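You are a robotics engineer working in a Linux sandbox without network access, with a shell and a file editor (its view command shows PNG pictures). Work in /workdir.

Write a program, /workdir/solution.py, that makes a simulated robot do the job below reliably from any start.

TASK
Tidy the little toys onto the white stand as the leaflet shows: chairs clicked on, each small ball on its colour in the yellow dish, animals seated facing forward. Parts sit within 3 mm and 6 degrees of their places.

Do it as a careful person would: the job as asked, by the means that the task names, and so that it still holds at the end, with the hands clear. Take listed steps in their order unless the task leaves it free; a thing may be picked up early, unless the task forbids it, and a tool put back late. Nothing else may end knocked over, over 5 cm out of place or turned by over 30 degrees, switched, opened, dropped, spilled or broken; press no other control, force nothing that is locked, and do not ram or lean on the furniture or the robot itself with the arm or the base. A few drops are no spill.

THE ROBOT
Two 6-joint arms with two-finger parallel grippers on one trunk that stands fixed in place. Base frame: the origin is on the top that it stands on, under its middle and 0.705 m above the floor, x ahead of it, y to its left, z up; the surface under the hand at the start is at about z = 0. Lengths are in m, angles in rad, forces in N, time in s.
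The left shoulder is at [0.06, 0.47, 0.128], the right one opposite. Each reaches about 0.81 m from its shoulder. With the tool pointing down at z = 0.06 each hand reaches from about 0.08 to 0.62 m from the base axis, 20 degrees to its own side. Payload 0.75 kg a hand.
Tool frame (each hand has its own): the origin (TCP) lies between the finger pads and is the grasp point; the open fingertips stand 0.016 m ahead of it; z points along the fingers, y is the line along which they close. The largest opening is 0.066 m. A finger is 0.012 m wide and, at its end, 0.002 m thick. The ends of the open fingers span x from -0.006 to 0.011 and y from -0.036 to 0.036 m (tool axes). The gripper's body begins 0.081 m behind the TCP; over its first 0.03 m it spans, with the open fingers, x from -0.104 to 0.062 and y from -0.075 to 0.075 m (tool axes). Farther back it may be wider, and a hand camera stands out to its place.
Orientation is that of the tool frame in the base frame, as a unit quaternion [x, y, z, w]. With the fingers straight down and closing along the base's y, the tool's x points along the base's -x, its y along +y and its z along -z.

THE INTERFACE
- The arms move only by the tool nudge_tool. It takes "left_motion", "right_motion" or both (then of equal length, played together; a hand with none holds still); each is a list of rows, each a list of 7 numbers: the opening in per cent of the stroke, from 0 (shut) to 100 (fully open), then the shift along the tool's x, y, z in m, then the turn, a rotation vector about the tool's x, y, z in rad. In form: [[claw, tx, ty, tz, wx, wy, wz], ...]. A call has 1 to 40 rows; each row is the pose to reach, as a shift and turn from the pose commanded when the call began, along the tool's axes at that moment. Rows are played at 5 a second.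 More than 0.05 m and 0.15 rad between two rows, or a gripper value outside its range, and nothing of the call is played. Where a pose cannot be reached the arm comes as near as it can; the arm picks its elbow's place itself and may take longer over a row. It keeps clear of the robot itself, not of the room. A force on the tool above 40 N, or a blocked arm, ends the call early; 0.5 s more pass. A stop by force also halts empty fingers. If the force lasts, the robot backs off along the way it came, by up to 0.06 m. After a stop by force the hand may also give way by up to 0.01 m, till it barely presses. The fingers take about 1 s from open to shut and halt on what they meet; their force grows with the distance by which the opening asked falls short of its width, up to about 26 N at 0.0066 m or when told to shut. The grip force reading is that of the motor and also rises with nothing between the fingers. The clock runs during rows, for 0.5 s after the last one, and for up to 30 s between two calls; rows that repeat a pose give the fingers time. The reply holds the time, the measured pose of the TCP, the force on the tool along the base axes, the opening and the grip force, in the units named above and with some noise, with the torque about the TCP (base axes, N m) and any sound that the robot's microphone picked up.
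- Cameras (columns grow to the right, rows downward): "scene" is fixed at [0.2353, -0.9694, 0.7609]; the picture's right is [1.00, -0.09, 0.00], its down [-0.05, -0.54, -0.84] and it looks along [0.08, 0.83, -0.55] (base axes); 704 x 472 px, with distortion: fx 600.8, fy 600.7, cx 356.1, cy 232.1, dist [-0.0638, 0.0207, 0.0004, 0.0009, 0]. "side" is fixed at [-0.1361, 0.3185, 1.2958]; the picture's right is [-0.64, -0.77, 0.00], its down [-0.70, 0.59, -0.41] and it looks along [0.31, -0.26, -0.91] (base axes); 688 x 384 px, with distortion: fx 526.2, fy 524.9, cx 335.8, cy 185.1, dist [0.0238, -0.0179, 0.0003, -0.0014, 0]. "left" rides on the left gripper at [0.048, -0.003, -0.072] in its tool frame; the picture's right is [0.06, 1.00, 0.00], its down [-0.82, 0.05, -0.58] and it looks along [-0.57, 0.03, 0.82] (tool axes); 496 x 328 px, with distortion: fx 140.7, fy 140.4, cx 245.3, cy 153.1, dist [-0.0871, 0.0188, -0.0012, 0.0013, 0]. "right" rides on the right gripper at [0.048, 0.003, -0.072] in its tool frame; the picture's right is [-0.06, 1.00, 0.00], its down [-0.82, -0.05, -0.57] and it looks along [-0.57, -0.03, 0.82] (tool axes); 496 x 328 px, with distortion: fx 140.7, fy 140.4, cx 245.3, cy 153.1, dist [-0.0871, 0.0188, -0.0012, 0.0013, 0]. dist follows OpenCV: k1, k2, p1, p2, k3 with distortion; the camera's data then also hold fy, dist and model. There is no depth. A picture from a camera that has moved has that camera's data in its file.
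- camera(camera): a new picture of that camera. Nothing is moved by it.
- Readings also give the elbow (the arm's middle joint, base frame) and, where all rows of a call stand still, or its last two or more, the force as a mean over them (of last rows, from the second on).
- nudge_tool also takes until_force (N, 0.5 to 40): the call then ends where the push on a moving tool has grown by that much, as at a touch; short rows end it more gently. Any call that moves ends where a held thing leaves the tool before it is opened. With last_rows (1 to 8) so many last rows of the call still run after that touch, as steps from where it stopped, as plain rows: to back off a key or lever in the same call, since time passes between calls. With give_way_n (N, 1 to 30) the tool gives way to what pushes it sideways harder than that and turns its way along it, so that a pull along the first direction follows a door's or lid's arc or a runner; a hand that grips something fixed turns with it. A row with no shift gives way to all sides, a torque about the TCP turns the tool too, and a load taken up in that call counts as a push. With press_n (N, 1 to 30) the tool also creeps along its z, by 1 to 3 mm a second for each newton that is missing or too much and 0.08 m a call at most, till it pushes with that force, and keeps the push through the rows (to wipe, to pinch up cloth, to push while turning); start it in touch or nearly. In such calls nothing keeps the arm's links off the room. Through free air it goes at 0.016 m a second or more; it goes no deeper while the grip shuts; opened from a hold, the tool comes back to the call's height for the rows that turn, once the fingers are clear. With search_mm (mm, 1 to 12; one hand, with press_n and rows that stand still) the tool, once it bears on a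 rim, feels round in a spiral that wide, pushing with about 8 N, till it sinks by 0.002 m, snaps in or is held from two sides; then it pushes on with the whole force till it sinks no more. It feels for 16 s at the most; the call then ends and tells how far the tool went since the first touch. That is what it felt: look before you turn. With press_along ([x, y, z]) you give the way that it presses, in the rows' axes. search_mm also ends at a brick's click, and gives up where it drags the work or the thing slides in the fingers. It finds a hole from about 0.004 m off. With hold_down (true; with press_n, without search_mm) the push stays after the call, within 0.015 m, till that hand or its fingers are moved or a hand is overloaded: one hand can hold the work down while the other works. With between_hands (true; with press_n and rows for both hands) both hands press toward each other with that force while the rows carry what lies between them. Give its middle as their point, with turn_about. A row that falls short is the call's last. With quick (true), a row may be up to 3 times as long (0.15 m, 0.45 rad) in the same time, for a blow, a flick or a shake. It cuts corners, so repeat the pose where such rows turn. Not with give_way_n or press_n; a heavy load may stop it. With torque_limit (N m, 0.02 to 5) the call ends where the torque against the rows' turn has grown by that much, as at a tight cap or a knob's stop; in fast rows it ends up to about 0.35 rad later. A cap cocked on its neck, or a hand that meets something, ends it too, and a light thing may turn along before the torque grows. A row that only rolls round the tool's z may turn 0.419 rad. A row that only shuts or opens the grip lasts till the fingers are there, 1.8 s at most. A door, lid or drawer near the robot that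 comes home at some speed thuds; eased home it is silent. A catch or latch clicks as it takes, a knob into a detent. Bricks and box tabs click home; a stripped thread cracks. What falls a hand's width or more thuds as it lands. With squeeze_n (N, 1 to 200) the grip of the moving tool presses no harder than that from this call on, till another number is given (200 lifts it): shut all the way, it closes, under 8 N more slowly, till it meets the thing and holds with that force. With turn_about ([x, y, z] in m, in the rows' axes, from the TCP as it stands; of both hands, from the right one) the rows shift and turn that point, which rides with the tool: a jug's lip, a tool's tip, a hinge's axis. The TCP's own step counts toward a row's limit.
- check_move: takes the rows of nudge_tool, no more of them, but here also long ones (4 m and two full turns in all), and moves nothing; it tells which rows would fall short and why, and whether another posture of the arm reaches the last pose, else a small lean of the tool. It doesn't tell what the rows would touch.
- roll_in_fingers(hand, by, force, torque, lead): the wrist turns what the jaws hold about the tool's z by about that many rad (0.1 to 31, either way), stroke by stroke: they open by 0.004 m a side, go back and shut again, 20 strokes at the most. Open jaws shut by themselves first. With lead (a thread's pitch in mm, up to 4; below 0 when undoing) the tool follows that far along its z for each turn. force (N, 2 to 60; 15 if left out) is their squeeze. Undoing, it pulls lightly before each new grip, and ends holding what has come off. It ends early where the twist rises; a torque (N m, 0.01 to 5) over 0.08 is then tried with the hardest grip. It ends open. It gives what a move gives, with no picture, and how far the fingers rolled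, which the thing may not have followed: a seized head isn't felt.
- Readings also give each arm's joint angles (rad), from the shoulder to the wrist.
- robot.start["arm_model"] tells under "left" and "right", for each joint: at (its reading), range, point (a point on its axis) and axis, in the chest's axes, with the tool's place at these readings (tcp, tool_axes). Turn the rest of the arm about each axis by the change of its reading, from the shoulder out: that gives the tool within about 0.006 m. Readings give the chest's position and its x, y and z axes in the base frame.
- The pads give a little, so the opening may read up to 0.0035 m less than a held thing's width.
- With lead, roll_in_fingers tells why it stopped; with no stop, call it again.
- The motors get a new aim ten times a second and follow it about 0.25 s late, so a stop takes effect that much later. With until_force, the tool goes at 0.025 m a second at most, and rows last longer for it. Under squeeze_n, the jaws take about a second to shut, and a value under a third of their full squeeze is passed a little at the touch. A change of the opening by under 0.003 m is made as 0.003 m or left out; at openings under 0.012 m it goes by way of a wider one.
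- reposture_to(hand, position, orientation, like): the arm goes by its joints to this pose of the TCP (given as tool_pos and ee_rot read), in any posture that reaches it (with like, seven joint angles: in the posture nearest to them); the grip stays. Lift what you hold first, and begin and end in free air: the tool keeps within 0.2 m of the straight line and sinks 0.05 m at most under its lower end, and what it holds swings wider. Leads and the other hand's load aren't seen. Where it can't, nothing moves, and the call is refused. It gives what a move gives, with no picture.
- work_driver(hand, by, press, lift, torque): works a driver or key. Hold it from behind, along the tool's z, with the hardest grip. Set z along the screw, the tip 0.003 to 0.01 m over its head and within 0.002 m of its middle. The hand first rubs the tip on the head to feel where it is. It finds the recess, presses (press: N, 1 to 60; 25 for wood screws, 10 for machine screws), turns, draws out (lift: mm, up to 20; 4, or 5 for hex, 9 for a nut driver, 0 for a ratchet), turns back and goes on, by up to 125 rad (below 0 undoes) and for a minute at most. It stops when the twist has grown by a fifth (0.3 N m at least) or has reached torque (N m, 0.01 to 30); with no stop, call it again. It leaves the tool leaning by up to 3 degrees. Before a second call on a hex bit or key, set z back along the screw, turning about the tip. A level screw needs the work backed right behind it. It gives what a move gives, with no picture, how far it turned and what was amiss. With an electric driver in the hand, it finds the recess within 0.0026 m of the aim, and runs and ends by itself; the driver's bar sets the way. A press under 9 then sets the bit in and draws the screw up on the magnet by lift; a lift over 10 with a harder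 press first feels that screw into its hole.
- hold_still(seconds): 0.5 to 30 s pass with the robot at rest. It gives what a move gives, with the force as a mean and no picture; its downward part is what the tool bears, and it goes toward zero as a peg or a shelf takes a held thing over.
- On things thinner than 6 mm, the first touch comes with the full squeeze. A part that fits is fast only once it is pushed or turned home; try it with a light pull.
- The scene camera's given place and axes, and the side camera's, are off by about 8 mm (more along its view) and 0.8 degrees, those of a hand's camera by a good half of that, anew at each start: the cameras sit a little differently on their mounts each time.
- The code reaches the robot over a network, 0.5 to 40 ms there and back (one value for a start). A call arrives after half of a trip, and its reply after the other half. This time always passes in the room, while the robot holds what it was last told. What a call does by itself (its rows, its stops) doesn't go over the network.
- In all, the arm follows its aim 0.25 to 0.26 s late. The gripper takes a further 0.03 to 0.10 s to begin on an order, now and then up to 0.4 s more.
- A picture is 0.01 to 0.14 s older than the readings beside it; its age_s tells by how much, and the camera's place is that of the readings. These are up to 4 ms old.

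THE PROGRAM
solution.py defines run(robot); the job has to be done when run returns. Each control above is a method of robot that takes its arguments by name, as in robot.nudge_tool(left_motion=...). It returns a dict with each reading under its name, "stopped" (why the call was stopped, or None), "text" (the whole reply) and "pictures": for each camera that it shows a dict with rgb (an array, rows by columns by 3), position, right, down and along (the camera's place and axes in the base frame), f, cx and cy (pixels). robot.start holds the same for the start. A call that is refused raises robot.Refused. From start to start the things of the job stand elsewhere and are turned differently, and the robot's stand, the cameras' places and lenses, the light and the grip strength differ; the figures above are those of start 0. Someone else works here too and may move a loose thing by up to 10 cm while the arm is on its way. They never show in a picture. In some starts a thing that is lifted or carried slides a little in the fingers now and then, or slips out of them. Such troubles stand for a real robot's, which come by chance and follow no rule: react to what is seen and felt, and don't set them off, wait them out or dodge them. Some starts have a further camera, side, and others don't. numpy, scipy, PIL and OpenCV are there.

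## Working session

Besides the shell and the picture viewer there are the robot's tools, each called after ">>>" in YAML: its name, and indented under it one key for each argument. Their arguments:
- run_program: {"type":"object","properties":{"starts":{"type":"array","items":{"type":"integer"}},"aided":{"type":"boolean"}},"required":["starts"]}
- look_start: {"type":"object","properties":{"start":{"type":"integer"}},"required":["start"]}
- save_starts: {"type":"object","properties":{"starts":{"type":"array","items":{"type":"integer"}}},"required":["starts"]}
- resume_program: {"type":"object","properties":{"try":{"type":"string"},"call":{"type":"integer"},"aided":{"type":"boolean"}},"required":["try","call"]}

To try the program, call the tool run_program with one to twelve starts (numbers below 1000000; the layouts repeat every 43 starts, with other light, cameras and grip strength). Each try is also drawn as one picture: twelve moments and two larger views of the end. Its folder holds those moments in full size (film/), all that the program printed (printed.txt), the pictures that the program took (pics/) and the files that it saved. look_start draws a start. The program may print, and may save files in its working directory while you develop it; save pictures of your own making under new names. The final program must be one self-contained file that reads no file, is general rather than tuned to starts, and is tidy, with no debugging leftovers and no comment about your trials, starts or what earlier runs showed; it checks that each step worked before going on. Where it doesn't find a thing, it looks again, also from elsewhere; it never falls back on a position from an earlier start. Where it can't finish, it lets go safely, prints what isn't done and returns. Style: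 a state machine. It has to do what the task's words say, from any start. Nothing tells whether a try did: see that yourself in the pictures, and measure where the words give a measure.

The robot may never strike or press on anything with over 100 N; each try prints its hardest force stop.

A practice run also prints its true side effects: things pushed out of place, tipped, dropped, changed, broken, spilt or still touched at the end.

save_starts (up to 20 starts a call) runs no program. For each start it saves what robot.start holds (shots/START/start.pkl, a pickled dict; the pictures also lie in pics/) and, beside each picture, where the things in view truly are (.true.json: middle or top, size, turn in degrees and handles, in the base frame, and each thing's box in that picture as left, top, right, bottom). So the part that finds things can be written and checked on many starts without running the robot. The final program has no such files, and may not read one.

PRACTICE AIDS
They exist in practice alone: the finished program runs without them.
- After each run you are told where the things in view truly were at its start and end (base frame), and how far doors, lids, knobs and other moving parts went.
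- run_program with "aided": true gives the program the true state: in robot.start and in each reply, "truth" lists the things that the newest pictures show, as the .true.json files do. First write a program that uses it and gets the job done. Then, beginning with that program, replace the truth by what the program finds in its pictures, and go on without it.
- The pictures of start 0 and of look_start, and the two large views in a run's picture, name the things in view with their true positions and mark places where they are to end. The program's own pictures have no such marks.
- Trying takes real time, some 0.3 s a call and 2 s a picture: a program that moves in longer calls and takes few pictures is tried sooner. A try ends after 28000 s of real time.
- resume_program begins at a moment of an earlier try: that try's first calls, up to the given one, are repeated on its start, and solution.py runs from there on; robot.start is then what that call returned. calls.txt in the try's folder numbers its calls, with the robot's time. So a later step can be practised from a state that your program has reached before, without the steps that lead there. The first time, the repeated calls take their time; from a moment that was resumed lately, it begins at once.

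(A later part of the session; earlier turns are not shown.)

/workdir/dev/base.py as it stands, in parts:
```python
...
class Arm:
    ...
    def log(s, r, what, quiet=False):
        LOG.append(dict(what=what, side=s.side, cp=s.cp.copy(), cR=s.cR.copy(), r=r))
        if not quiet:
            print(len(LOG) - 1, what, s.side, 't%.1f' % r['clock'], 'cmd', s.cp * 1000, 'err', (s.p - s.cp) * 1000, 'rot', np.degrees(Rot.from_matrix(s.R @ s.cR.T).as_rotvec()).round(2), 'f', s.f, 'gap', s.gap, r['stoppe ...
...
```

View /workdir/v/a.png

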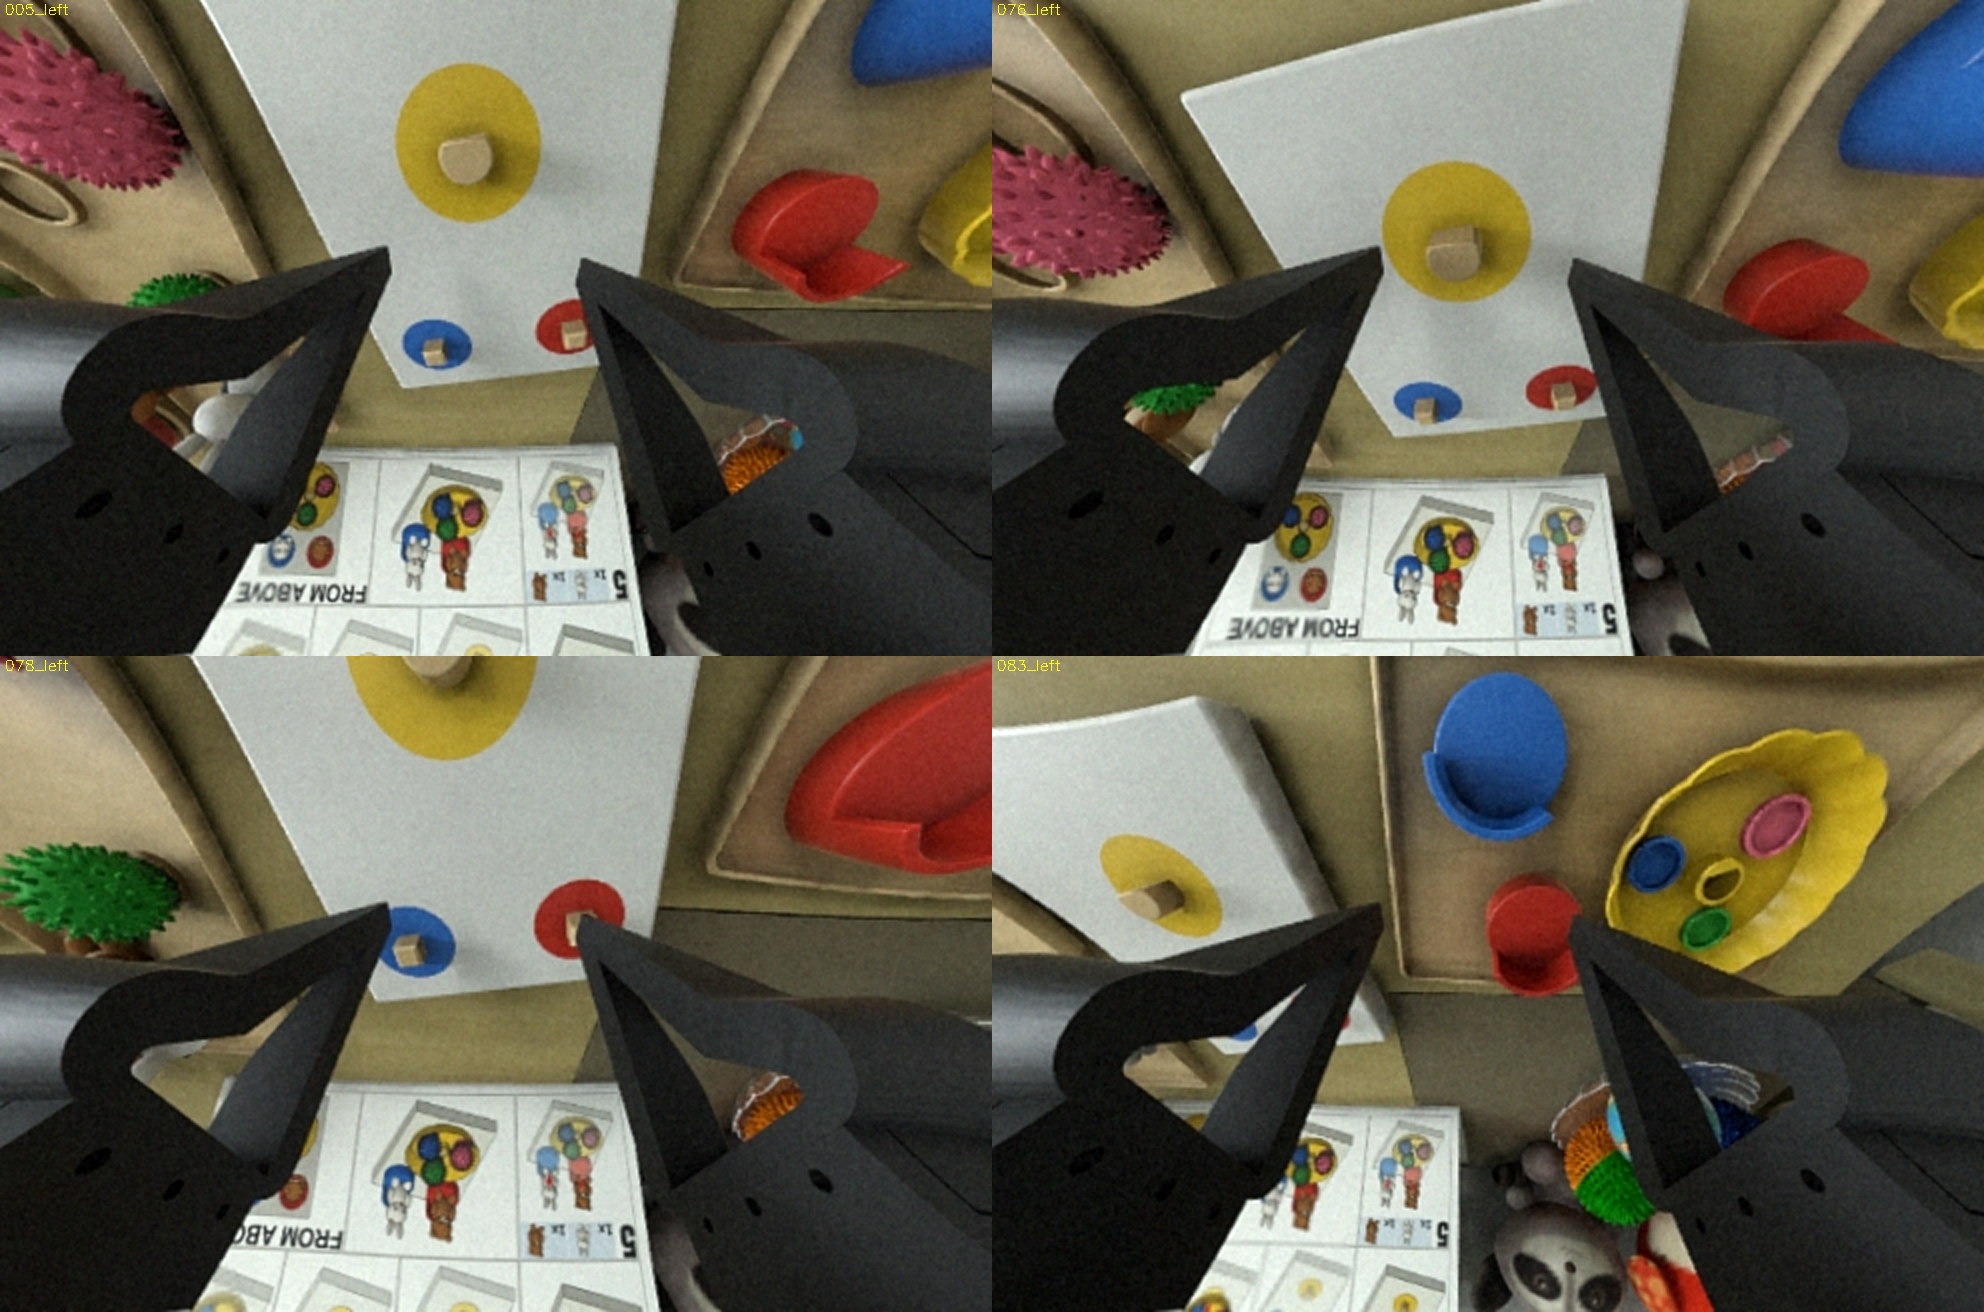

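View /workdir/v/b.png

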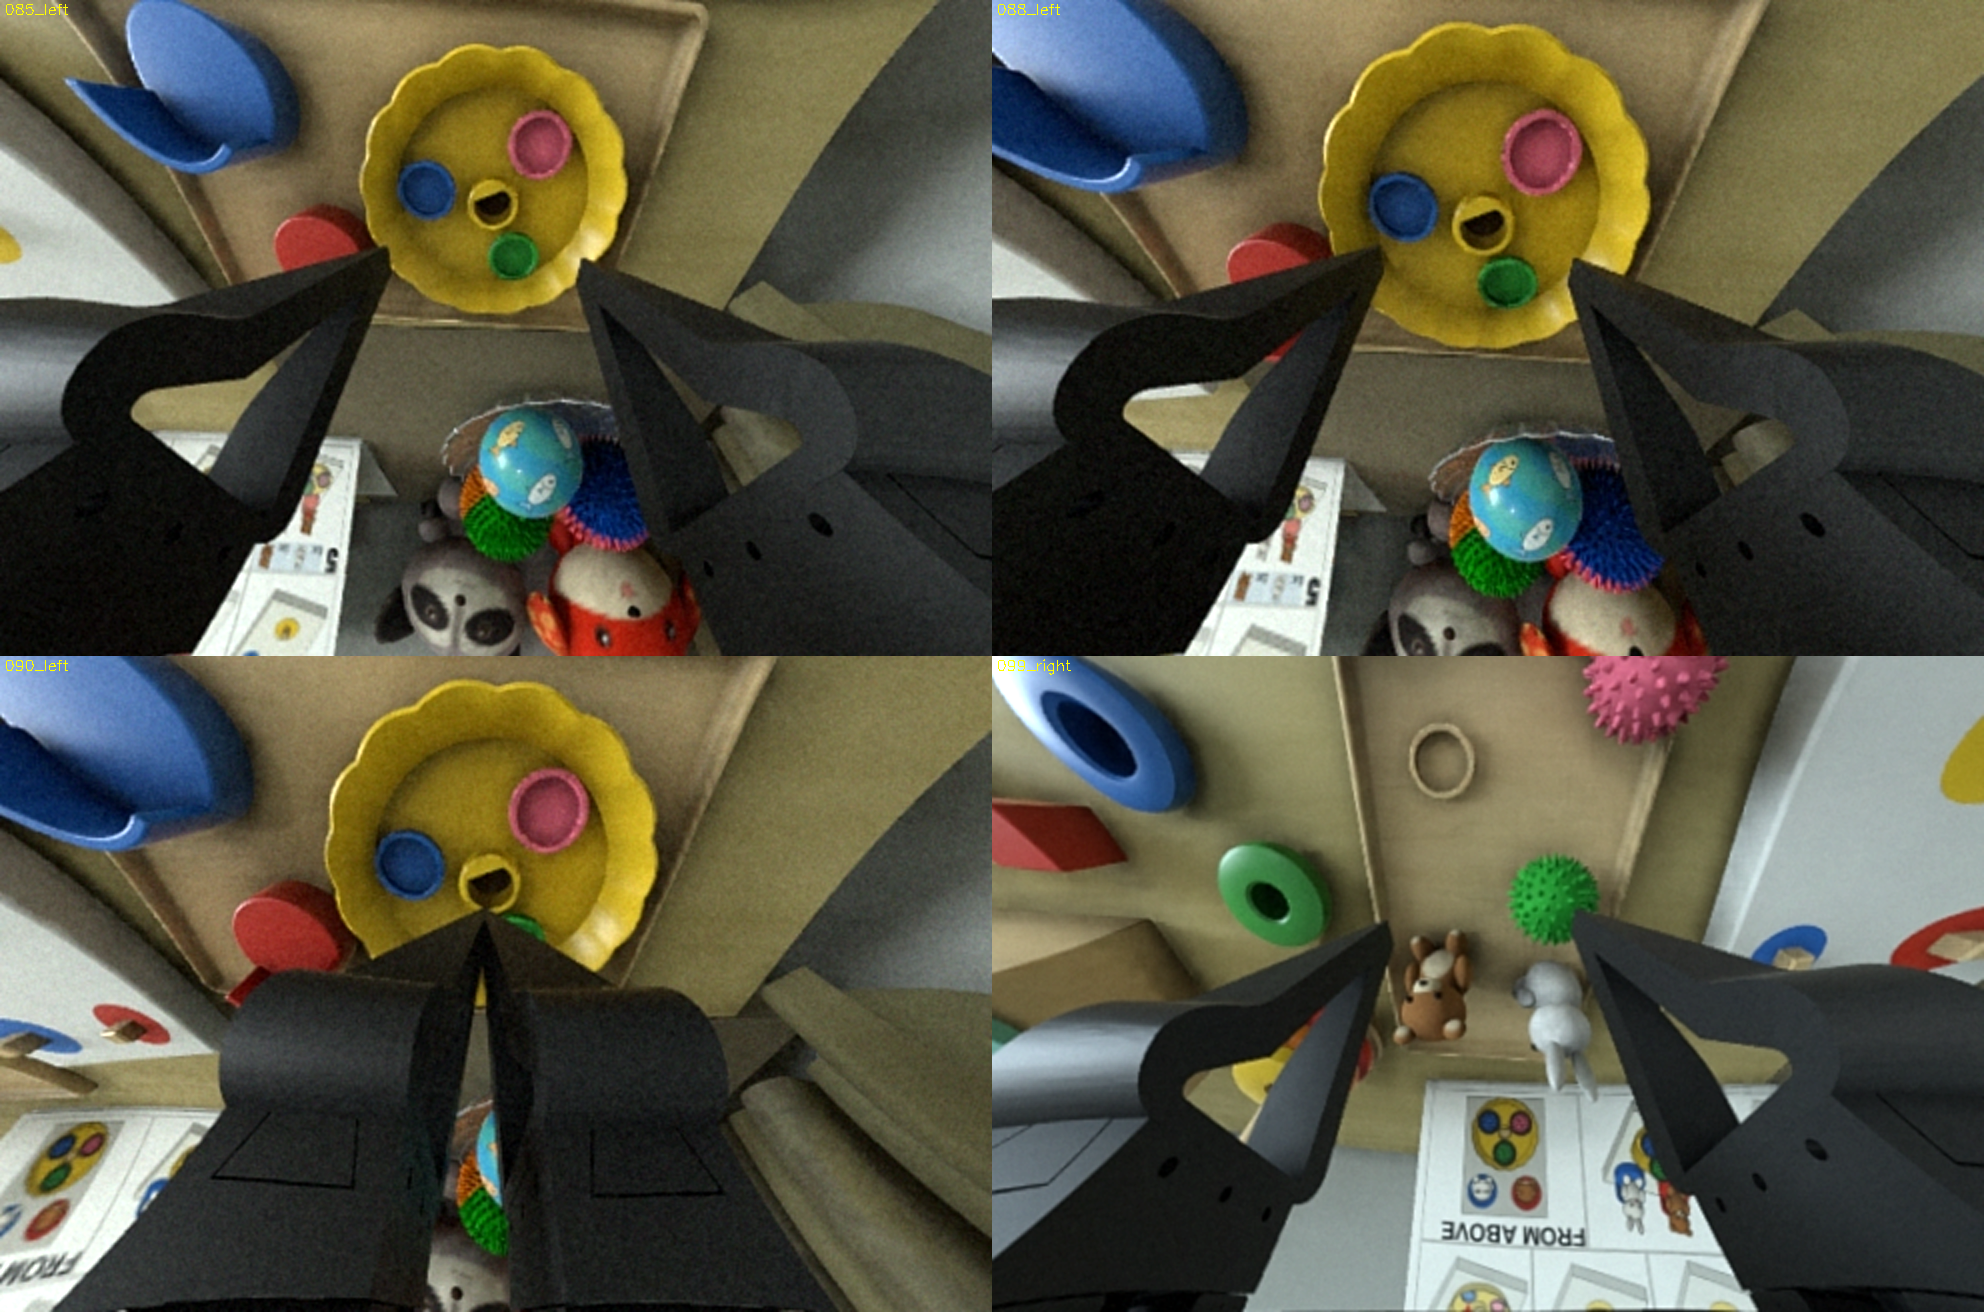

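```bash
cd /workdir && cat > dev/kin.py <<'E'
import numpy as np
from scipy.spatial.transform import Rotation as Rot
J=[0,1,3,4,5,6]
def rv(w): return Rot.from_rotvec(w).as_matrix()
class Kin:
    def __init__(s,start,side):
        m=start['arm_model'][side]; A=np.array(start['chest axes']).T; c=np.array(start['chest position'])
        A=np.eye(3); c=np.array([0,0,c[2]])
        s.q0=np.array(m['at'])[J]; s.pt=np.array(m['point'])[J]@A.T+c; s.ax=np.array(m['axis'])[J]@A.T
        s.ax/=np.linalg.norm(s.ax,axis=1)[:,None]
        s.p0=A@np.array(m['tcp'])+c; s.R0=Rot.from_matrix(A@np.array(m['tool_axes']).T).as_matrix()
    def fk(s,q,jac=False):
        R=np.eye(3);t=np.zeros(3);ax=[];pt=[]
        for k in range(6):
            ax.append(R@s.ax[k]);pt.append(R@s.pt[k]+t)
            Q=rv(s.ax[k]*(q[k]-s.q0[k])); t=t+R@(s.pt[k]-Q@s.pt[k]); R=R@Q
        p=R@s.p0+t; R=R@s.R0
        if jac:
            ax=np.array(ax);pt=np.array(pt)
            return p,R,np.hstack([np.cross(ax,p-pt),ax]).T
        return p,R
    def ik(s,p,R,q):
        q=np.array(q,float)
        for i in range(30):
            pp,RR,Jm=s.fk(q,True)
            e=np.r_[p-pp,Rot.from_matrix(R@RR.T).as_rotvec()]
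            d=np.linalg.solve(Jm.T@Jm+1e-8*np.eye(6),Jm.T@e); q+=d*min(1,0.5/(abs(d).max()+1e-12))
            if abs(d).max()<1e-7:break
        return q
E
cat > a1.py <<'E'
import sys;sys.path.insert(0,'dev')
from kin import *
import pickle
np.set_printoptions(precision=1, suppress=True, linewidth=170)
st=pickle.load(open('shots/0/start.pkl','rb'))
L=pickle.load(open('runs/005_start0/log.pkl','rb'))
K={s:Kin(st,s) for s in('left','right')}
prev={}
for i,e in enumerate(L):
    if e['what']!='move':continue
    s=e['side'];r=e['r'];k=K[s]
    q=np.array(r[s+'_joint angles'])[J];p=np.array(r[s+'_tool_pos']);R=Rot.from_quat(r[s+'_ee_rot']).as_matrix()
    pp,RR=k.fk(q); qm=k.ik(p,R,q); qc=k.ik(e['cp'],e['cR'],q)
    pm,pc=prev.get(s,(qm,qc));prev[s]=(qm,qc)
    if i<32 or i>62: print(i,'fkerr',(pp-p)*1000,'dcmd',(qc-pc)*1000,'dq',(qm-pm)*1000,'lag',(qc-qm)*1000)
E
python3 a1.py; python3 - <<'E'
import cv2
im=cv2.imread('/workdir/runs/005_start0/pics/083_left.png')[0:180,190:400]
cv2.imwrite('/workdir/v/a.png',cv2.resize(im,None,fx=6,fy=6,interpolation=cv2.INTER_NEAREST))
E
```

```text
0 fkerr [-0.3 -0.2 -0.2] dcmd [0. 0. 0. 0. 0. 0.] dq [0. 0. 0. 0. 0. 0.] lag [ -3.1 -22.   22.5  -2.8 -23.6  -1. ]
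1 fkerr [ 0.4 -0.1  0.3] dcmd [0. 0. 0. 0. 0. 0.] dq [0. 0. 0. 0. 0. 0.] lag [  0.9   7.5  -6.4  -0.8 -11.1   0.9]
3 fkerr [ 0.1  0.2 -0.6] dcmd [  51.6  -40.2  268.9    0.  -228.7   51.5] dq [  46.3   -2.3  261.4    0.9 -231.4   45.7] lag [  6.3 -30.4   1.   -1.7  -8.3   6.6]
5 fkerr [ 0.1  0.2 -0.7] dcmd [-1.8  1.8 -3.  -0.   1.2 -1.8] dq [-0.  -0.1 -0.2 -0.   0.3  0. ] lag [  4.5 -28.5  -1.8  -1.7  -7.4   4.9]
6 fkerr [ 0.1  0.3 -0.9] dcmd [-1.8  1.8 -3.  -0.   1.2 -1.8] dq [ 0.1  0.1 -0.9  0.   0.8  0.1] lag [  2.6 -26.9  -3.9  -1.7  -7.    3. ]
7 fkerr [ 0.1  0.2 -0. ] dcmd [-1.8  1.8 -3.  -0.   1.2 -1.8] dq [ 0.7 -0.8  1.  -1.7 -1.2  1.1] lag [  0.2 -24.3  -7.9   0.1  -4.6   0.2]
8 fkerr [ 0.4 -0.2  0.2] dcmd [-1.8  1.8 -3.  -0.   1.2 -1.8] dq [ 0.1  0.1 -1.1  0.   1.1  0.1] lag [ -1.7 -22.5  -9.8   0.1  -4.4  -1.7]
9 fkerr [ 0.3  0.  -0.3] dcmd [-1.8  1.8 -3.1 -0.   1.2 -1.8] dq [ 0.   0.4 -2.4  0.   2.   0. ] lag [ -3.5 -21.1 -10.5   0.1  -5.1  -3.5]
10 fkerr [ 0.7  0.  -0. ] dcmd [-1.8  1.8 -3.1 -0.   1.3 -1.8] dq [-1.  -0.4 -3.4 -0.8  1.1 -0.8] lag [ -4.2 -18.8 -10.2   0.9  -5.   -4.4]
11 fkerr [-0.1  0.  -0.7] dcmd [-1.8  1.8 -3.1 -0.   1.3 -1.7] dq [-1.4 -0.9 -4.7  0.2  1.2 -1.5] lag [ -4.6 -16.1  -8.5   0.7  -4.9  -4.7]
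12 fkerr [-0.1 -0.3 -0.4] dcmd [-1.7  1.9 -3.1 -0.   1.3 -1.7] dq [-3.7 -0.5 -1.3  0.9  0.  -3.9] lag [ -2.6 -13.8 -10.3  -0.2  -3.7  -2.6]
13 fkerr [-0.2 -0.3  0.4] dcmd [ 1.7 -1.9  3.1  0.  -1.3  1.7] dq [-0.2  0.  -0.7 -0.   0.7 -0.2] lag [ -0.7 -15.6  -6.5  -0.2  -5.7  -0.7]
14 fkerr [-0.2 -0.2  0.2] dcmd [ 1.8 -1.8  3.1  0.  -1.3  1.7] dq [ 0.1  0.2 -0.9  0.   0.8  0.1] lag [  0.9 -17.6  -2.4  -0.2  -7.7   1. ]
15 fkerr [-0.3 -0.  -0. ] dcmd [ 1.8 -1.8  3.1  0.  -1.3  1.8] dq [ 0.7 -0.1 -0.6 -1.7 -0.3  1.1] lag [  2.  -19.4   1.2   1.5  -8.6   1.7]
16 fkerr [0.7 0.  0.2] dcmd [ 1.8 -1.8  3.1  0.  -1.2  1.8] dq [ 2.  -0.7  1.9  1.8 -0.2  1.7] lag [  1.7 -20.5   2.4  -0.3  -9.7   1.7]
17 fkerr [ 0.6  0.5 -0.5] dcmd [ 1.8 -1.8  3.   0.  -1.2  1.8] dq [ 0.3 -0.4  0.4  0.   0.   0.3] lag [  3.1 -21.9   5.   -0.3 -10.9   3.2]
18 fkerr [-0.2 -0.1 -0.6] dcmd [ 1.8 -1.8  3.   0.  -1.2  1.8] dq [ 2.8 -0.1  3.  -1.9  0.6  3.2] lag [  2.1 -23.6   5.1   1.6 -12.8   1.8]
19 fkerr [ 0.1  0.1 -0.1] dcmd [ 1.8 -1.8  3.   0.  -1.2  1.8] dq [ 1.9 -0.7  3.   1.8 -1.3  1.6] lag [  1.9 -24.6   5.1  -0.2 -12.7   2. ]
20 fkerr [ 0.2  0.4 -0.2] dcmd [ 1.8 -1.8  3.   0.  -1.2  1.8] dq [ 1.9  0.8  1.4 -0.9 -0.4  2.1] lag [  1.8 -27.3   6.7   0.7 -13.5   1.6]
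21 fkerr [ 0.5 -0.  -0.2] dcmd [ 1.8 -1.8  3.   0.  -1.2  1.8] dq [ 1.9 -2.   3.3  0.1 -1.4  1.9] lag [  1.6 -27.1   6.4   0.7 -13.3   1.5]
22 fkerr [ 0.1  0.2 -0.6] dcmd [ 1.8 -1.8  3.   0.  -1.2  1.8] dq [ 1.3  1.4 -1.7  1.  -1.4  1.1] lag [  2.1 -30.2  11.   -0.4 -13.1   2.2]
23 fkerr [-0.6 -0.4  0.4] dcmd [-1.8  1.8 -3.  -0.   1.2 -1.8] dq [ 0.1 -0.5  0.8  0.  -0.3  0.1] lag [  0.3 -27.9   7.2  -0.4 -11.5   0.3]
24 fkerr [-0.5 -0.4  0.3] dcmd [-1.8  1.8 -3.  -0.   1.2 -1.8] dq [ 0.2 -0.3  0.1  0.   0.2  0.2] lag [ -1.7 -25.9   4.1  -0.4 -10.5  -1.6]
25 fkerr [ 0.3 -0.   0.2] dcmd [-1.  -3.2  5.3 -0.  -2.1 -1. ] dq [ 0.4 -0.9  1.2 -1.8 -1.3  0.8] lag [ -3.1 -28.1   8.2   1.4 -11.4  -3.4]
26 fkerr [-0.3 -0.3 -0.4] dcmd [-1.  -3.2  5.3 -0.  -2.1 -1. ] dq [-1.5 -1.3  4.4  0.7 -0.3 -1.6] lag [ -2.6 -30.    9.2   0.6 -13.2  -2.8]
27 fkerr [-0.5 -0.3 -0.3] dcmd [-1.  -3.2  5.3 -0.  -2.1 -1. ] dq [-0.5 -2.  10.1 -0.2 -3.6 -0.4] lag [ -3.2 -31.1   4.4   0.9 -11.7  -3.3]
28 fkerr [ 0.1  0.3 -0.2] dcmd [-1.  -3.1  5.3 -0.  -2.1 -1. ] dq [-0.1 -1.3  1.5 -0.  -0.2 -0.1] lag [ -4.  -33.    8.1   0.9 -13.6  -4.2]
29 fkerr [ 0.  -0.4 -0. ] dcmd [-1.  -3.1  5.2 -0.  -2.1 -1. ] dq [-1.  -6.8  8.5 -0.  -1.6 -1. ] lag [ -4.1 -29.3   4.9   0.9 -14.   -4.3]
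30 fkerr [-0.1  0.2 -0.7] dcmd [-1.  -3.1  5.2 -0.  -2.1 -1. ] dq [-1.6 -3.4  7.  -0.1 -3.7 -1.6] lag [ -3.4 -29.1   3.    1.  -12.4  -3.7]
31 fkerr [-0.1 -0.1  0.2] dcmd [-1.  -3.1  5.2 -0.  -2.1 -1. ] dq [-0.2 -0.7  0.9 -0.  -0.1 -0.2] lag [ -4.2 -31.5   7.4   1.  -14.3  -4.5]
63 fkerr [ 0.   0.4 -0.7] dcmd [-0.  -0.8 -2.1 -0.   2.9  0. ] dq [ 0.1  0.3  3.  -1.  -1.5  0.3] lag [ -1.3  -3.1   3.9   1.4 -11.4  -1.6]
64 fkerr [ 0.1  0.3 -0.6] dcmd [-0.  -0.8 -2.1 -0.   2.9  0. ] dq [ 0.1 -0.4  1.   0.  -0.6  0.1] lag [-1.4 -3.5  0.7  1.4 -7.9 -1.7]
65 fkerr [-0.2 -0.  -0.2] dcmd [  54.8  -25.8  129.3    0.  -103.6   54.7] dq [ 47.8  -1.6 125.6   0.6 -97.2  47.7] lag [  5.5 -27.7   4.4   0.8 -14.3   5.3]
67 fkerr [ 0.3  0.1 -0.4] dcmd [-150.   112.7 -192.9   -0.1   80.2 -149.9] dq [-140.4   71.8 -173.2   -1.6   67.2 -140. ] lag [ -4.1  13.3 -15.2   2.3  -1.3  -4.6]
69 fkerr [-0.1  0.6  0.1] dcmd [  28.9 -287.7  281.1    0.     6.6   28.9] dq [  22.9 -253.3  267.9    0.3    7.    22.8] lag [  1.9 -21.1  -2.1   2.   -1.8   1.5]
71 fkerr [ 0.1 -0.  -0.3] dcmd [ -80.3 -318.7  541.3    0.  -222.5  -80.4] dq [ -76.8 -324.6  534.9    0.8 -210.8  -78.9] lag [ -1.6 -15.2   4.2   1.2 -13.4  -0.1]
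73 fkerr [0.2 0.1 0.1] dcmd [-349.3 -293.4  306.9   -0.2  -13.3 -349.2] dq [-351.1 -303.5  300.     2.7  -14.5 -352.3] lag [  0.2  -5.   11.1  -1.7 -12.2   3. ]
75 fkerr [ 0.3  0.1 -0.4] dcmd [   0.    81.3   80.4    0.1 -161.7   -0.1] dq [  -3.5   48.3   80.6   -0.7 -145.    -3.4] lag [  3.7  27.9  10.9  -1.  -28.9   6.3]
77 fkerr [ 0.4 -0.1 -0.3] dcmd [ 0. -0.  0.  0.  0. -0.] dq [-1.3  2.   2.1  1.3 -2.4 -2. ] lag [  5.   26.    8.8  -2.3 -26.5   8.3]
79 fkerr [ 0.5 -0.2 -0.1] dcmd [0. 0. 0. 0. 0. 0.] dq [-1.   1.1 -0.3  1.3  0.8 -1.7] lag [  6.1  24.9   9.   -3.6 -27.3  10. ]
81 fkerr [ 0.4 -0.2 -0.2] dcmd [  -0.  -156.3 -230.    -0.1  386.3    0.2] dq [   5.  -118.7 -222.5   -1.5  377.2    8.7] lag [  1.1 -12.7   1.5  -2.1 -18.3   1.6]
83 fkerr [-0.2  0.1 -0.1] dcmd [ 144.4  484.5 -333.6    0.1 -151.1  144.3] dq [ 134.6  455.5 -313.3    1.7 -152.8  133.9] lag [  6.7   7.1   2.2  -4.4 -21.9   9.5]
85 fkerr [-0.4 -0.1 -0.4] dcmd [  17.5   35.2  158.2    0.1 -193.5   17.4] dq [  20.8   32.9  148.1    0.1 -195.2   19.9] lag [  3.4   9.4  12.4  -4.5 -20.2   7. ]
```

View /workdir/v/a.png

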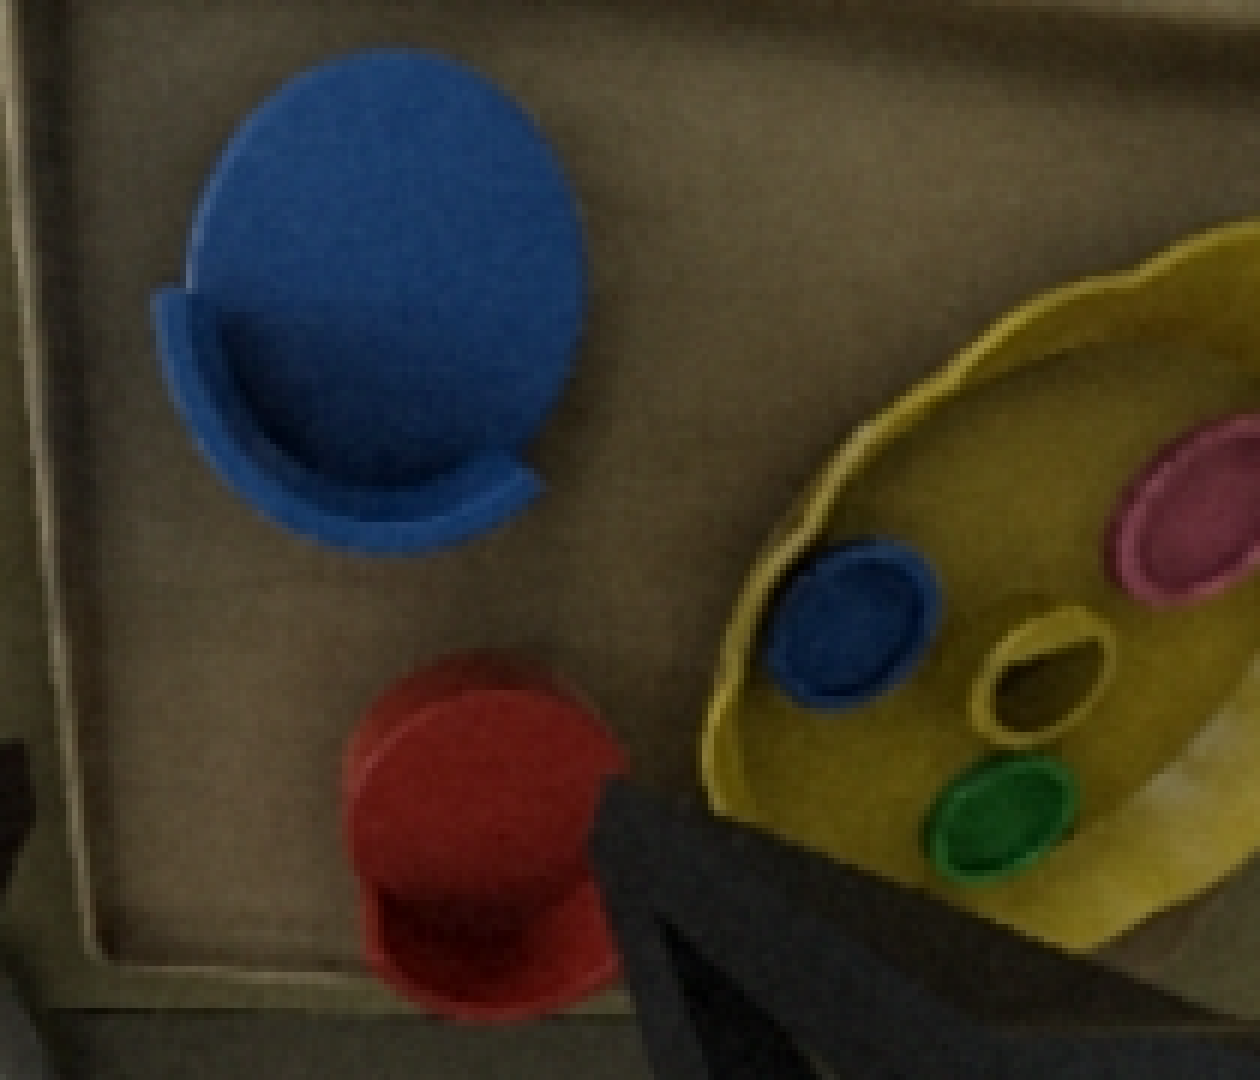

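```bash
cd /workdir && cat > a2.py <<'E'
import json,glob,numpy as np,cv2
np.set_printoptions(precision=0, suppress=True, linewidth=170)
SL=np.array([.06,.47]);SR=np.array([.06,-.47])
for s in range(43):
    T={}
    for f in sorted(glob.glob(f'shots/{s}/pics/*.true.json')):
        for t in json.load(open(f))['things']: T[t['name']]=t
    st=T['white toy stand'];a=np.radians(st['yaw']);R=np.array([[np.cos(a),-np.sin(a)],[np.sin(a),np.cos(a)]]);c=np.array(st['centre'][:2])
    tg={'red':(-.04,.065),'blue':(.04,.065),'dish':(0,-.035)}
    out=[]
    for k,v in tg.items():
        p=c+R@np.array(v); out.append('%s L%.0f R%.0f'%(k,1000*np.linalg.norm(p-SL),1000*np.linalg.norm(p-SR)))
    for n in ['little brown bear','little white rabbit']:
        p=np.array(T[n]['centre'][:2]); out.append('%s L%.0f R%.0f'%(n[13:17],1000*np.linalg.norm(p-SL),1000*np.linalg.norm(p-SR)))
    if s%2==0 or s in(3,15):print(s,' | '.join(out))
im=cv2.imread('runs/005_start0/pics/078_left.png')[...,::-1].astype(float)
y=cv2.cvtColor(im.astype('float32'),cv2.COLOR_RGB2YCrCb)
print(im[4:9,168:184].mean(0).T); print(y[4:9,168:184].mean(0).T)
im=cv2.imread('runs/005_start0/pics/083_left.png')[...,::-1].astype(float)
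y=cv2.cvtColor(im.astype('float32'),cv2.COLOR_RGB2YCrCb)
print(im[42:49,280:296].mean(0).T); print(y[42:49,280:296].mean(0).T)
print(im[20:40,240:270].std((0,1)),y[20:40,240:270].std((0,1))*10)
E
python3 a2.py
```

```text
0 red L483 R635 | blue L555 R576 | dish L485 R544 | bear L756 R436 | rabb L701 R494
2 red L466 R648 | blue L524 R573 | dish L431 R583 | bear L784 R480 | rabb L719 R526
3 red L445 R595 | blue L378 R670 | dish L473 R672 | bear L502 R477 | rabb L622 R656
4 red L481 R636 | blue L538 R561 | dish L444 R573 | bear L737 R461 | rabb L565 R419
6 red L597 R554 | blue L566 R501 | dish L489 R605 | bear L756 R436 | rabb L579 R689
8 red L506 R560 | blue L441 R634 | dish L537 R641 | bear L756 R436 | rabb L494 R492
10 red L490 R650 | blue L553 R581 | dish L467 R570 | bear L649 R404 | rabb L624 R636
12 red L523 R687 | blue L575 R617 | dish L476 R612 | bear L756 R436 | rabb L758 R518
14 red L451 R648 | blue L524 R588 | dish L457 R557 | bear L755 R390 | rabb L639 R588
15 red L495 R718 | blue L511 R638 | dish L404 R690 | bear L687 R502 | rabb L643 R581
16 red L478 R549 | blue L411 R626 | dish L506 R623 | bear L756 R436 | rabb L662 R552
18 red L525 R668 | blue L591 R608 | dish L508 R575 | bear L756 R436 | rabb L733 R522
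20 red L495 R672 | blue L571 R629 | dish L513 R567 | bear L771 R453 | rabb L723 R517
22 red L508 R626 | blue L575 R561 | dish L494 R542 | bear L654 R629 | rabb L595 R673
24 red L481 R649 | blue L536 R573 | dish L440 R585 | bear L783 R461 | rabb L596 R480
26 red L478 R632 | blue L544 R563 | dish L462 R554 | bear L781 R460 | rabb L601 R621
28 red L406 R628 | blue L458 R653 | dish L511 R545 | bear L732 R548 | rabb L528 R714
30 red L493 R638 | blue L553 R566 | dish L463 R565 | bear L789 R475 | rabb L581 R674
32 red L512 R539 | blue L447 R614 | dish L542 R617 | bear L801 R483 | rabb L699 R477
34 red L516 R532 | blue L449 R607 | dish L543 R611 | bear L778 R446 | rabb L725 R512
36 red L552 R505 | blue L500 R497 | dish L454 R599 | bear L694 R496 | rabb L550 R718
38 red L403 R619 | blue L454 R639 | dish L508 R532 | bear L612 R613 | rabb L729 R551
40 red L492 R659 | blue L559 R597 | dish L479 R570 | bear L756 R436 | rabb L716 R515
42 red L562 R663 | blue L595 R584 | dish L488 R611 | bear L756 R436 | rabb L705 R319
[[126. 124. 124. 123. 126. 127. 125. 119. 125. 125. 125. 125. 125. 125. 124. 124.]
 [129. 127. 127. 126. 127. 126. 120. 108. 110. 110. 109. 108. 108. 108. 107. 108.]
 [124. 123. 123. 121. 120. 112.  88.  57.  48.  42.  41.  41.  40.  40.  40.  40.]]
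[[127. 126. 126. 124. 126. 125. 118. 105. 108. 107. 106. 105. 105. 105. 105. 105.]
 [ -1.  -0.  -1.  -0.   1.   2.   6.  10.  13.  13.  14.  14.  15.  14.  14.  14.]
 [ -1.  -1.  -1.  -1.  -3.  -7. -16. -27. -33. -36. -36. -36. -36. -36. -36. -36.]]
[[23. 22. 23. 23. 24. 27. 29. 37. 50. 58. 61. 63. 64. 63. 64. 68.]
 [53. 52. 53. 53. 53. 54. 48. 46. 50. 52. 54. 56. 56. 56. 56. 59.]
 [93. 93. 93. 94. 93. 90. 77. 60. 47. 39. 37. 37. 37. 37. 37. 40.]]
[[ 49.  48.  49.  49.  49.  50.  46.  45.  49.  52.  54.  56.  56.  56.  56.  60.]
 [-18. -18. -18. -18. -17. -16. -12.  -5.   1.   4.   5.   6.   6.   6.   6.   7.]
 [ 25.  26.  26.  26.  25.  23.  18.   9.  -1.  -7. -10. -10. -10. -10. -10. -11.]]
[3. 3. 3.] [27.  8.  8.]
```

```bash
cd /workdir && cat > dev/base2.py <<'E'
import pickle, time, os, sys
sys.path.insert(0, '/workdir/dev')
import numpy as np
from kin import *
np.set_printoptions(precision=1, suppress=True, linewidth=190)
DOWN = np.diag([-1.0, 1, -1])
def tool(yaw=0.0, lean=(0, 0)):
    """lean: horizontal vector (rad) toward which the fingers point."""
    return rv([lean[1], -lean[0], 0]) @ rv([0, 0, yaw]) @ DOWN
def logR(R): return Rot.from_matrix(R).as_rotvec()
LOG = []
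LIM = np.array([[-3.0, 3.0], [-1.75, 1.18], [0.45, 3.0], [-2.9, 2.9], [-1.78, 2.15], [-3.0, 3.0]])
class Arm:
    def __init__(s, robot, side):
        s.robot, s.side = robot, side
        s.kin = Kin(robot.start, side)
        s.take(robot.start)
        s.cp, s.cR, s.grip = s.p.copy(), s.R.copy(), 100
        s.qc = s.q.copy()
    def take(s, r):
        s.r = r
        s.p = np.array(r[s.side + '_tool_pos']); s.R = Rot.from_quat(r[s.side + '_ee_rot']).as_matrix()
        s.qr = np.array(r[s.side + '_joint angles'])[J]; s.f = np.array(r[s.side + '_ft_force']); s.gap = r[s.side + '_finger_gap']
        s.q = s.kin.ik(s.p, s.R, s.qr)
    def solve(s, p, R):
        w = p - 0.2 * R[:, 2] - s.kin.pt[1]
        if np.linalg.norm(w) > 0.595: return None
        az = np.arctan2(w[1], w[0]) * s.kin.ax[0][2]
        for roll in (0, 2, -2):
            q = s.kin.ik(p, R, [az, 0.1, 1.4, 0, 1.5, roll])
            q[5] = (q[5] + np.pi) % (2 * np.pi) - np.pi
            pp, RR = s.kin.fk(q)
            if np.linalg.norm(pp - p) < 1e-4 and (q > LIM[:, 0]).all() and (q < LIM[:, 1]).all() and abs(q[3]) < 1.4 and q[4] > 0.3: return q
    def play(s, qs, grip=None, quiet=False, what='move', **kw):
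        s.grip = s.grip if grip is None else grip
        rows = []
        for q in qs:
            p, R = s.kin.fk(q)
            rows.append([float(v) for v in (s.grip, *(s.cR.T @ (p - s.cp)), *logR(s.cR.T @ R))])
        r = s.robot.nudge_tool(**{s.side + '_motion': rows}, **kw)
        q0 = s.q.copy()
        s.cp, s.cR, s.qc = p, R, np.array(q)
        s.take(r)
        LOG.append(dict(what=what, side=s.side, qc=s.qc.copy(), q=s.q.copy(), r=r, n=len(rows)))
        if not quiet:
            print(len(LOG) - 1, what, s.side, 't%.1f' % r['clock'], 'p', s.p * 1000, 'dq', (s.q - q0) * 1000, 'lag', (s.qc - s.q) * 1000, 'f', s.f, 'gap', s.gap, r['stopped'])
        return r
    def joint_move(s, q, grip=None, step=0.04, hold=0, **kw):
        q0 = s.qc.copy()
        n = 1
        while True:
            qs = [q0 + (q - q0) * k / n for k in range(n + 1)]
            P = [s.kin.fk(x) for x in qs]
            if all(np.linalg.norm(a[0] - b[0]) < step and np.linalg.norm(logR(a[1].T @ b[1])) < 0.14 for a, b in zip(P, P[1:])): break
            n += 1
        qs = qs[1:] + qs[-1:] * hold
        for i in range(0, len(qs), 18):
            r = s.play(qs[i:i + 18], grip, **kw)
        return r
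    def go(s, p, R, **kw):
        q = s.solve(np.array(p, float), R)
        if q is None: print('no ik', p); return None
        return s.joint_move(q, **kw)
    def look(s, cam=None, tag=''):
        r = s.robot.camera(camera=cam or s.side)
        LOG.append(dict(what='look', side=s.side, cam=cam or s.side, tag=tag, q=s.q.copy(), qc=s.qc.copy(), r=r, last=s.r))
        return r
def save(robot=None):
    pickle.dump(dict(log=LOG, start=robot.start), open('log.pkl', 'wb'))
def truth(r):
    return {x['name']: x for x in r['truth']}
E
cat > dev/e2.py <<'E'
import sys; sys.path.insert(0, '/workdir/dev')
from base2 import *
HAND = np.array([[x, y, z] for x in (-.01, .012) for y in (-.038, .038) for z in (.016,)] + [[x, y, -.03] for x in (-.025, .025) for y in (-.06, -.033, .033, .06)]
                + [[x, y, -.075] for x in (-.03, 0, .03) for y in (-.075, -.04, 0, .04, .075)] + [[.062, 0, -.07], [-.104, .02, -.095], [-.104, -.02, -.095]])
def clear(p, R, T):
    P = HAND @ R.T + p
    m = P[:, 2].min() - 0.02
    for t in T.values():
        c = np.array(t['centre']); r = max(t['size'][:2]) / 2; top = t['foot_top_z'][1]
        if t['name'].startswith('tray'): continue
        m = min(m, np.maximum(np.linalg.norm(P[:, :2] - c[:2], axis=1) - r, P[:, 2] - top).min())
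    return min(m, (0.52 + 0.72 * P[:, 2] - P[:, 0]).min())
def orbit(A, T, name, leans, naz, d=0.055):
    c = np.array(T[name]['centre'])
    for lean in leans:
        got = []
        for az in np.arange(naz) * 2 * np.pi / naz + lean:
            R = tool(az, np.radians(lean) * np.array([np.cos(az), np.sin(az)]))
            p = c - R @ np.array([0.022, 0, d])
            q = A.solve(p, R)
            if q is not None and clear(p, R, T) > 0.018: got.append((q[5], q, p, R))
        got.sort(key=lambda g: g[0])
        print(name, lean, len(got))
        for _, q, p, R in got:
            qs = [A.qc + (q - A.qc) * k / 12 for k in range(13)]
            if min(clear(*A.kin.fk(x), T) for x in qs) < 0.015:
                up = A.solve(A.cp + [0, 0, 0.07], A.cR); up2 = A.solve(p + [0, 0, 0.07], R)
                if up is None or up2 is None: continue
                A.joint_move(up, quiet=True); A.joint_move(up2, quiet=True)
            A.joint_move(q, hold=2, quiet=True); A.look(tag=name)
def run(robot):
    T = truth(robot.start)
    L, R = Arm(robot, 'left'), Arm(robot, 'right')
    try:
        R.go([0.22, -0.42, 0.25], tool())
        near = min(['little brown bear', 'little white rabbit'], key=lambda n: T[n]['centre'][0])
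        chair = min(['little red chair', 'little blue chair'], key=lambda n: T[n]['centre'][0])
        L.go([0.25, 0.05, 0.2], tool())
        orbit(L, T, near, [0, 25, 50], 10, 0.07)
        orbit(L, T, chair, [0, 40], 5)
        orbit(L, T, 'little yellow dish', [0, 35], 4)
        orbit(L, T, 'white toy stand', [0, 25], 6, 0.075)
        L.go([0.3, 0.06, 0.12], tool())
        rng = np.random.default_rng(0)
        b = np.array([3.5, 20, 8, 2, 5, 4]) * 1e-3
        for k in range(12):
            p = np.array([0.3, 0.06, 0.12]) + rng.normal(0, 0.003, 3)
            qt = L.solve(p, tool())
            for it in range(5):
                e = qt - L.q; lag = L.qc - L.q; sg = np.sign(e)
                want = np.where(abs(e) > np.array([0.5, 1.5, 1, 2, 2, 3]) * 1e-3, sg * np.maximum(b, sg * lag), 0.5 * lag)
                L.play([qt + want] * 2, quiet=True, what='fine')
                print('fine', k, it, 'e0', e * 1000, 'e', (qt - L.q) * 1000, 'lag', (L.qc - L.q) * 1000, 'perr', (L.p - p) * 1000)
            L.look(tag='fine')
    finally:
        save(robot)
E
cp dev/e2.py solution.py
```

```text
(no output)
```

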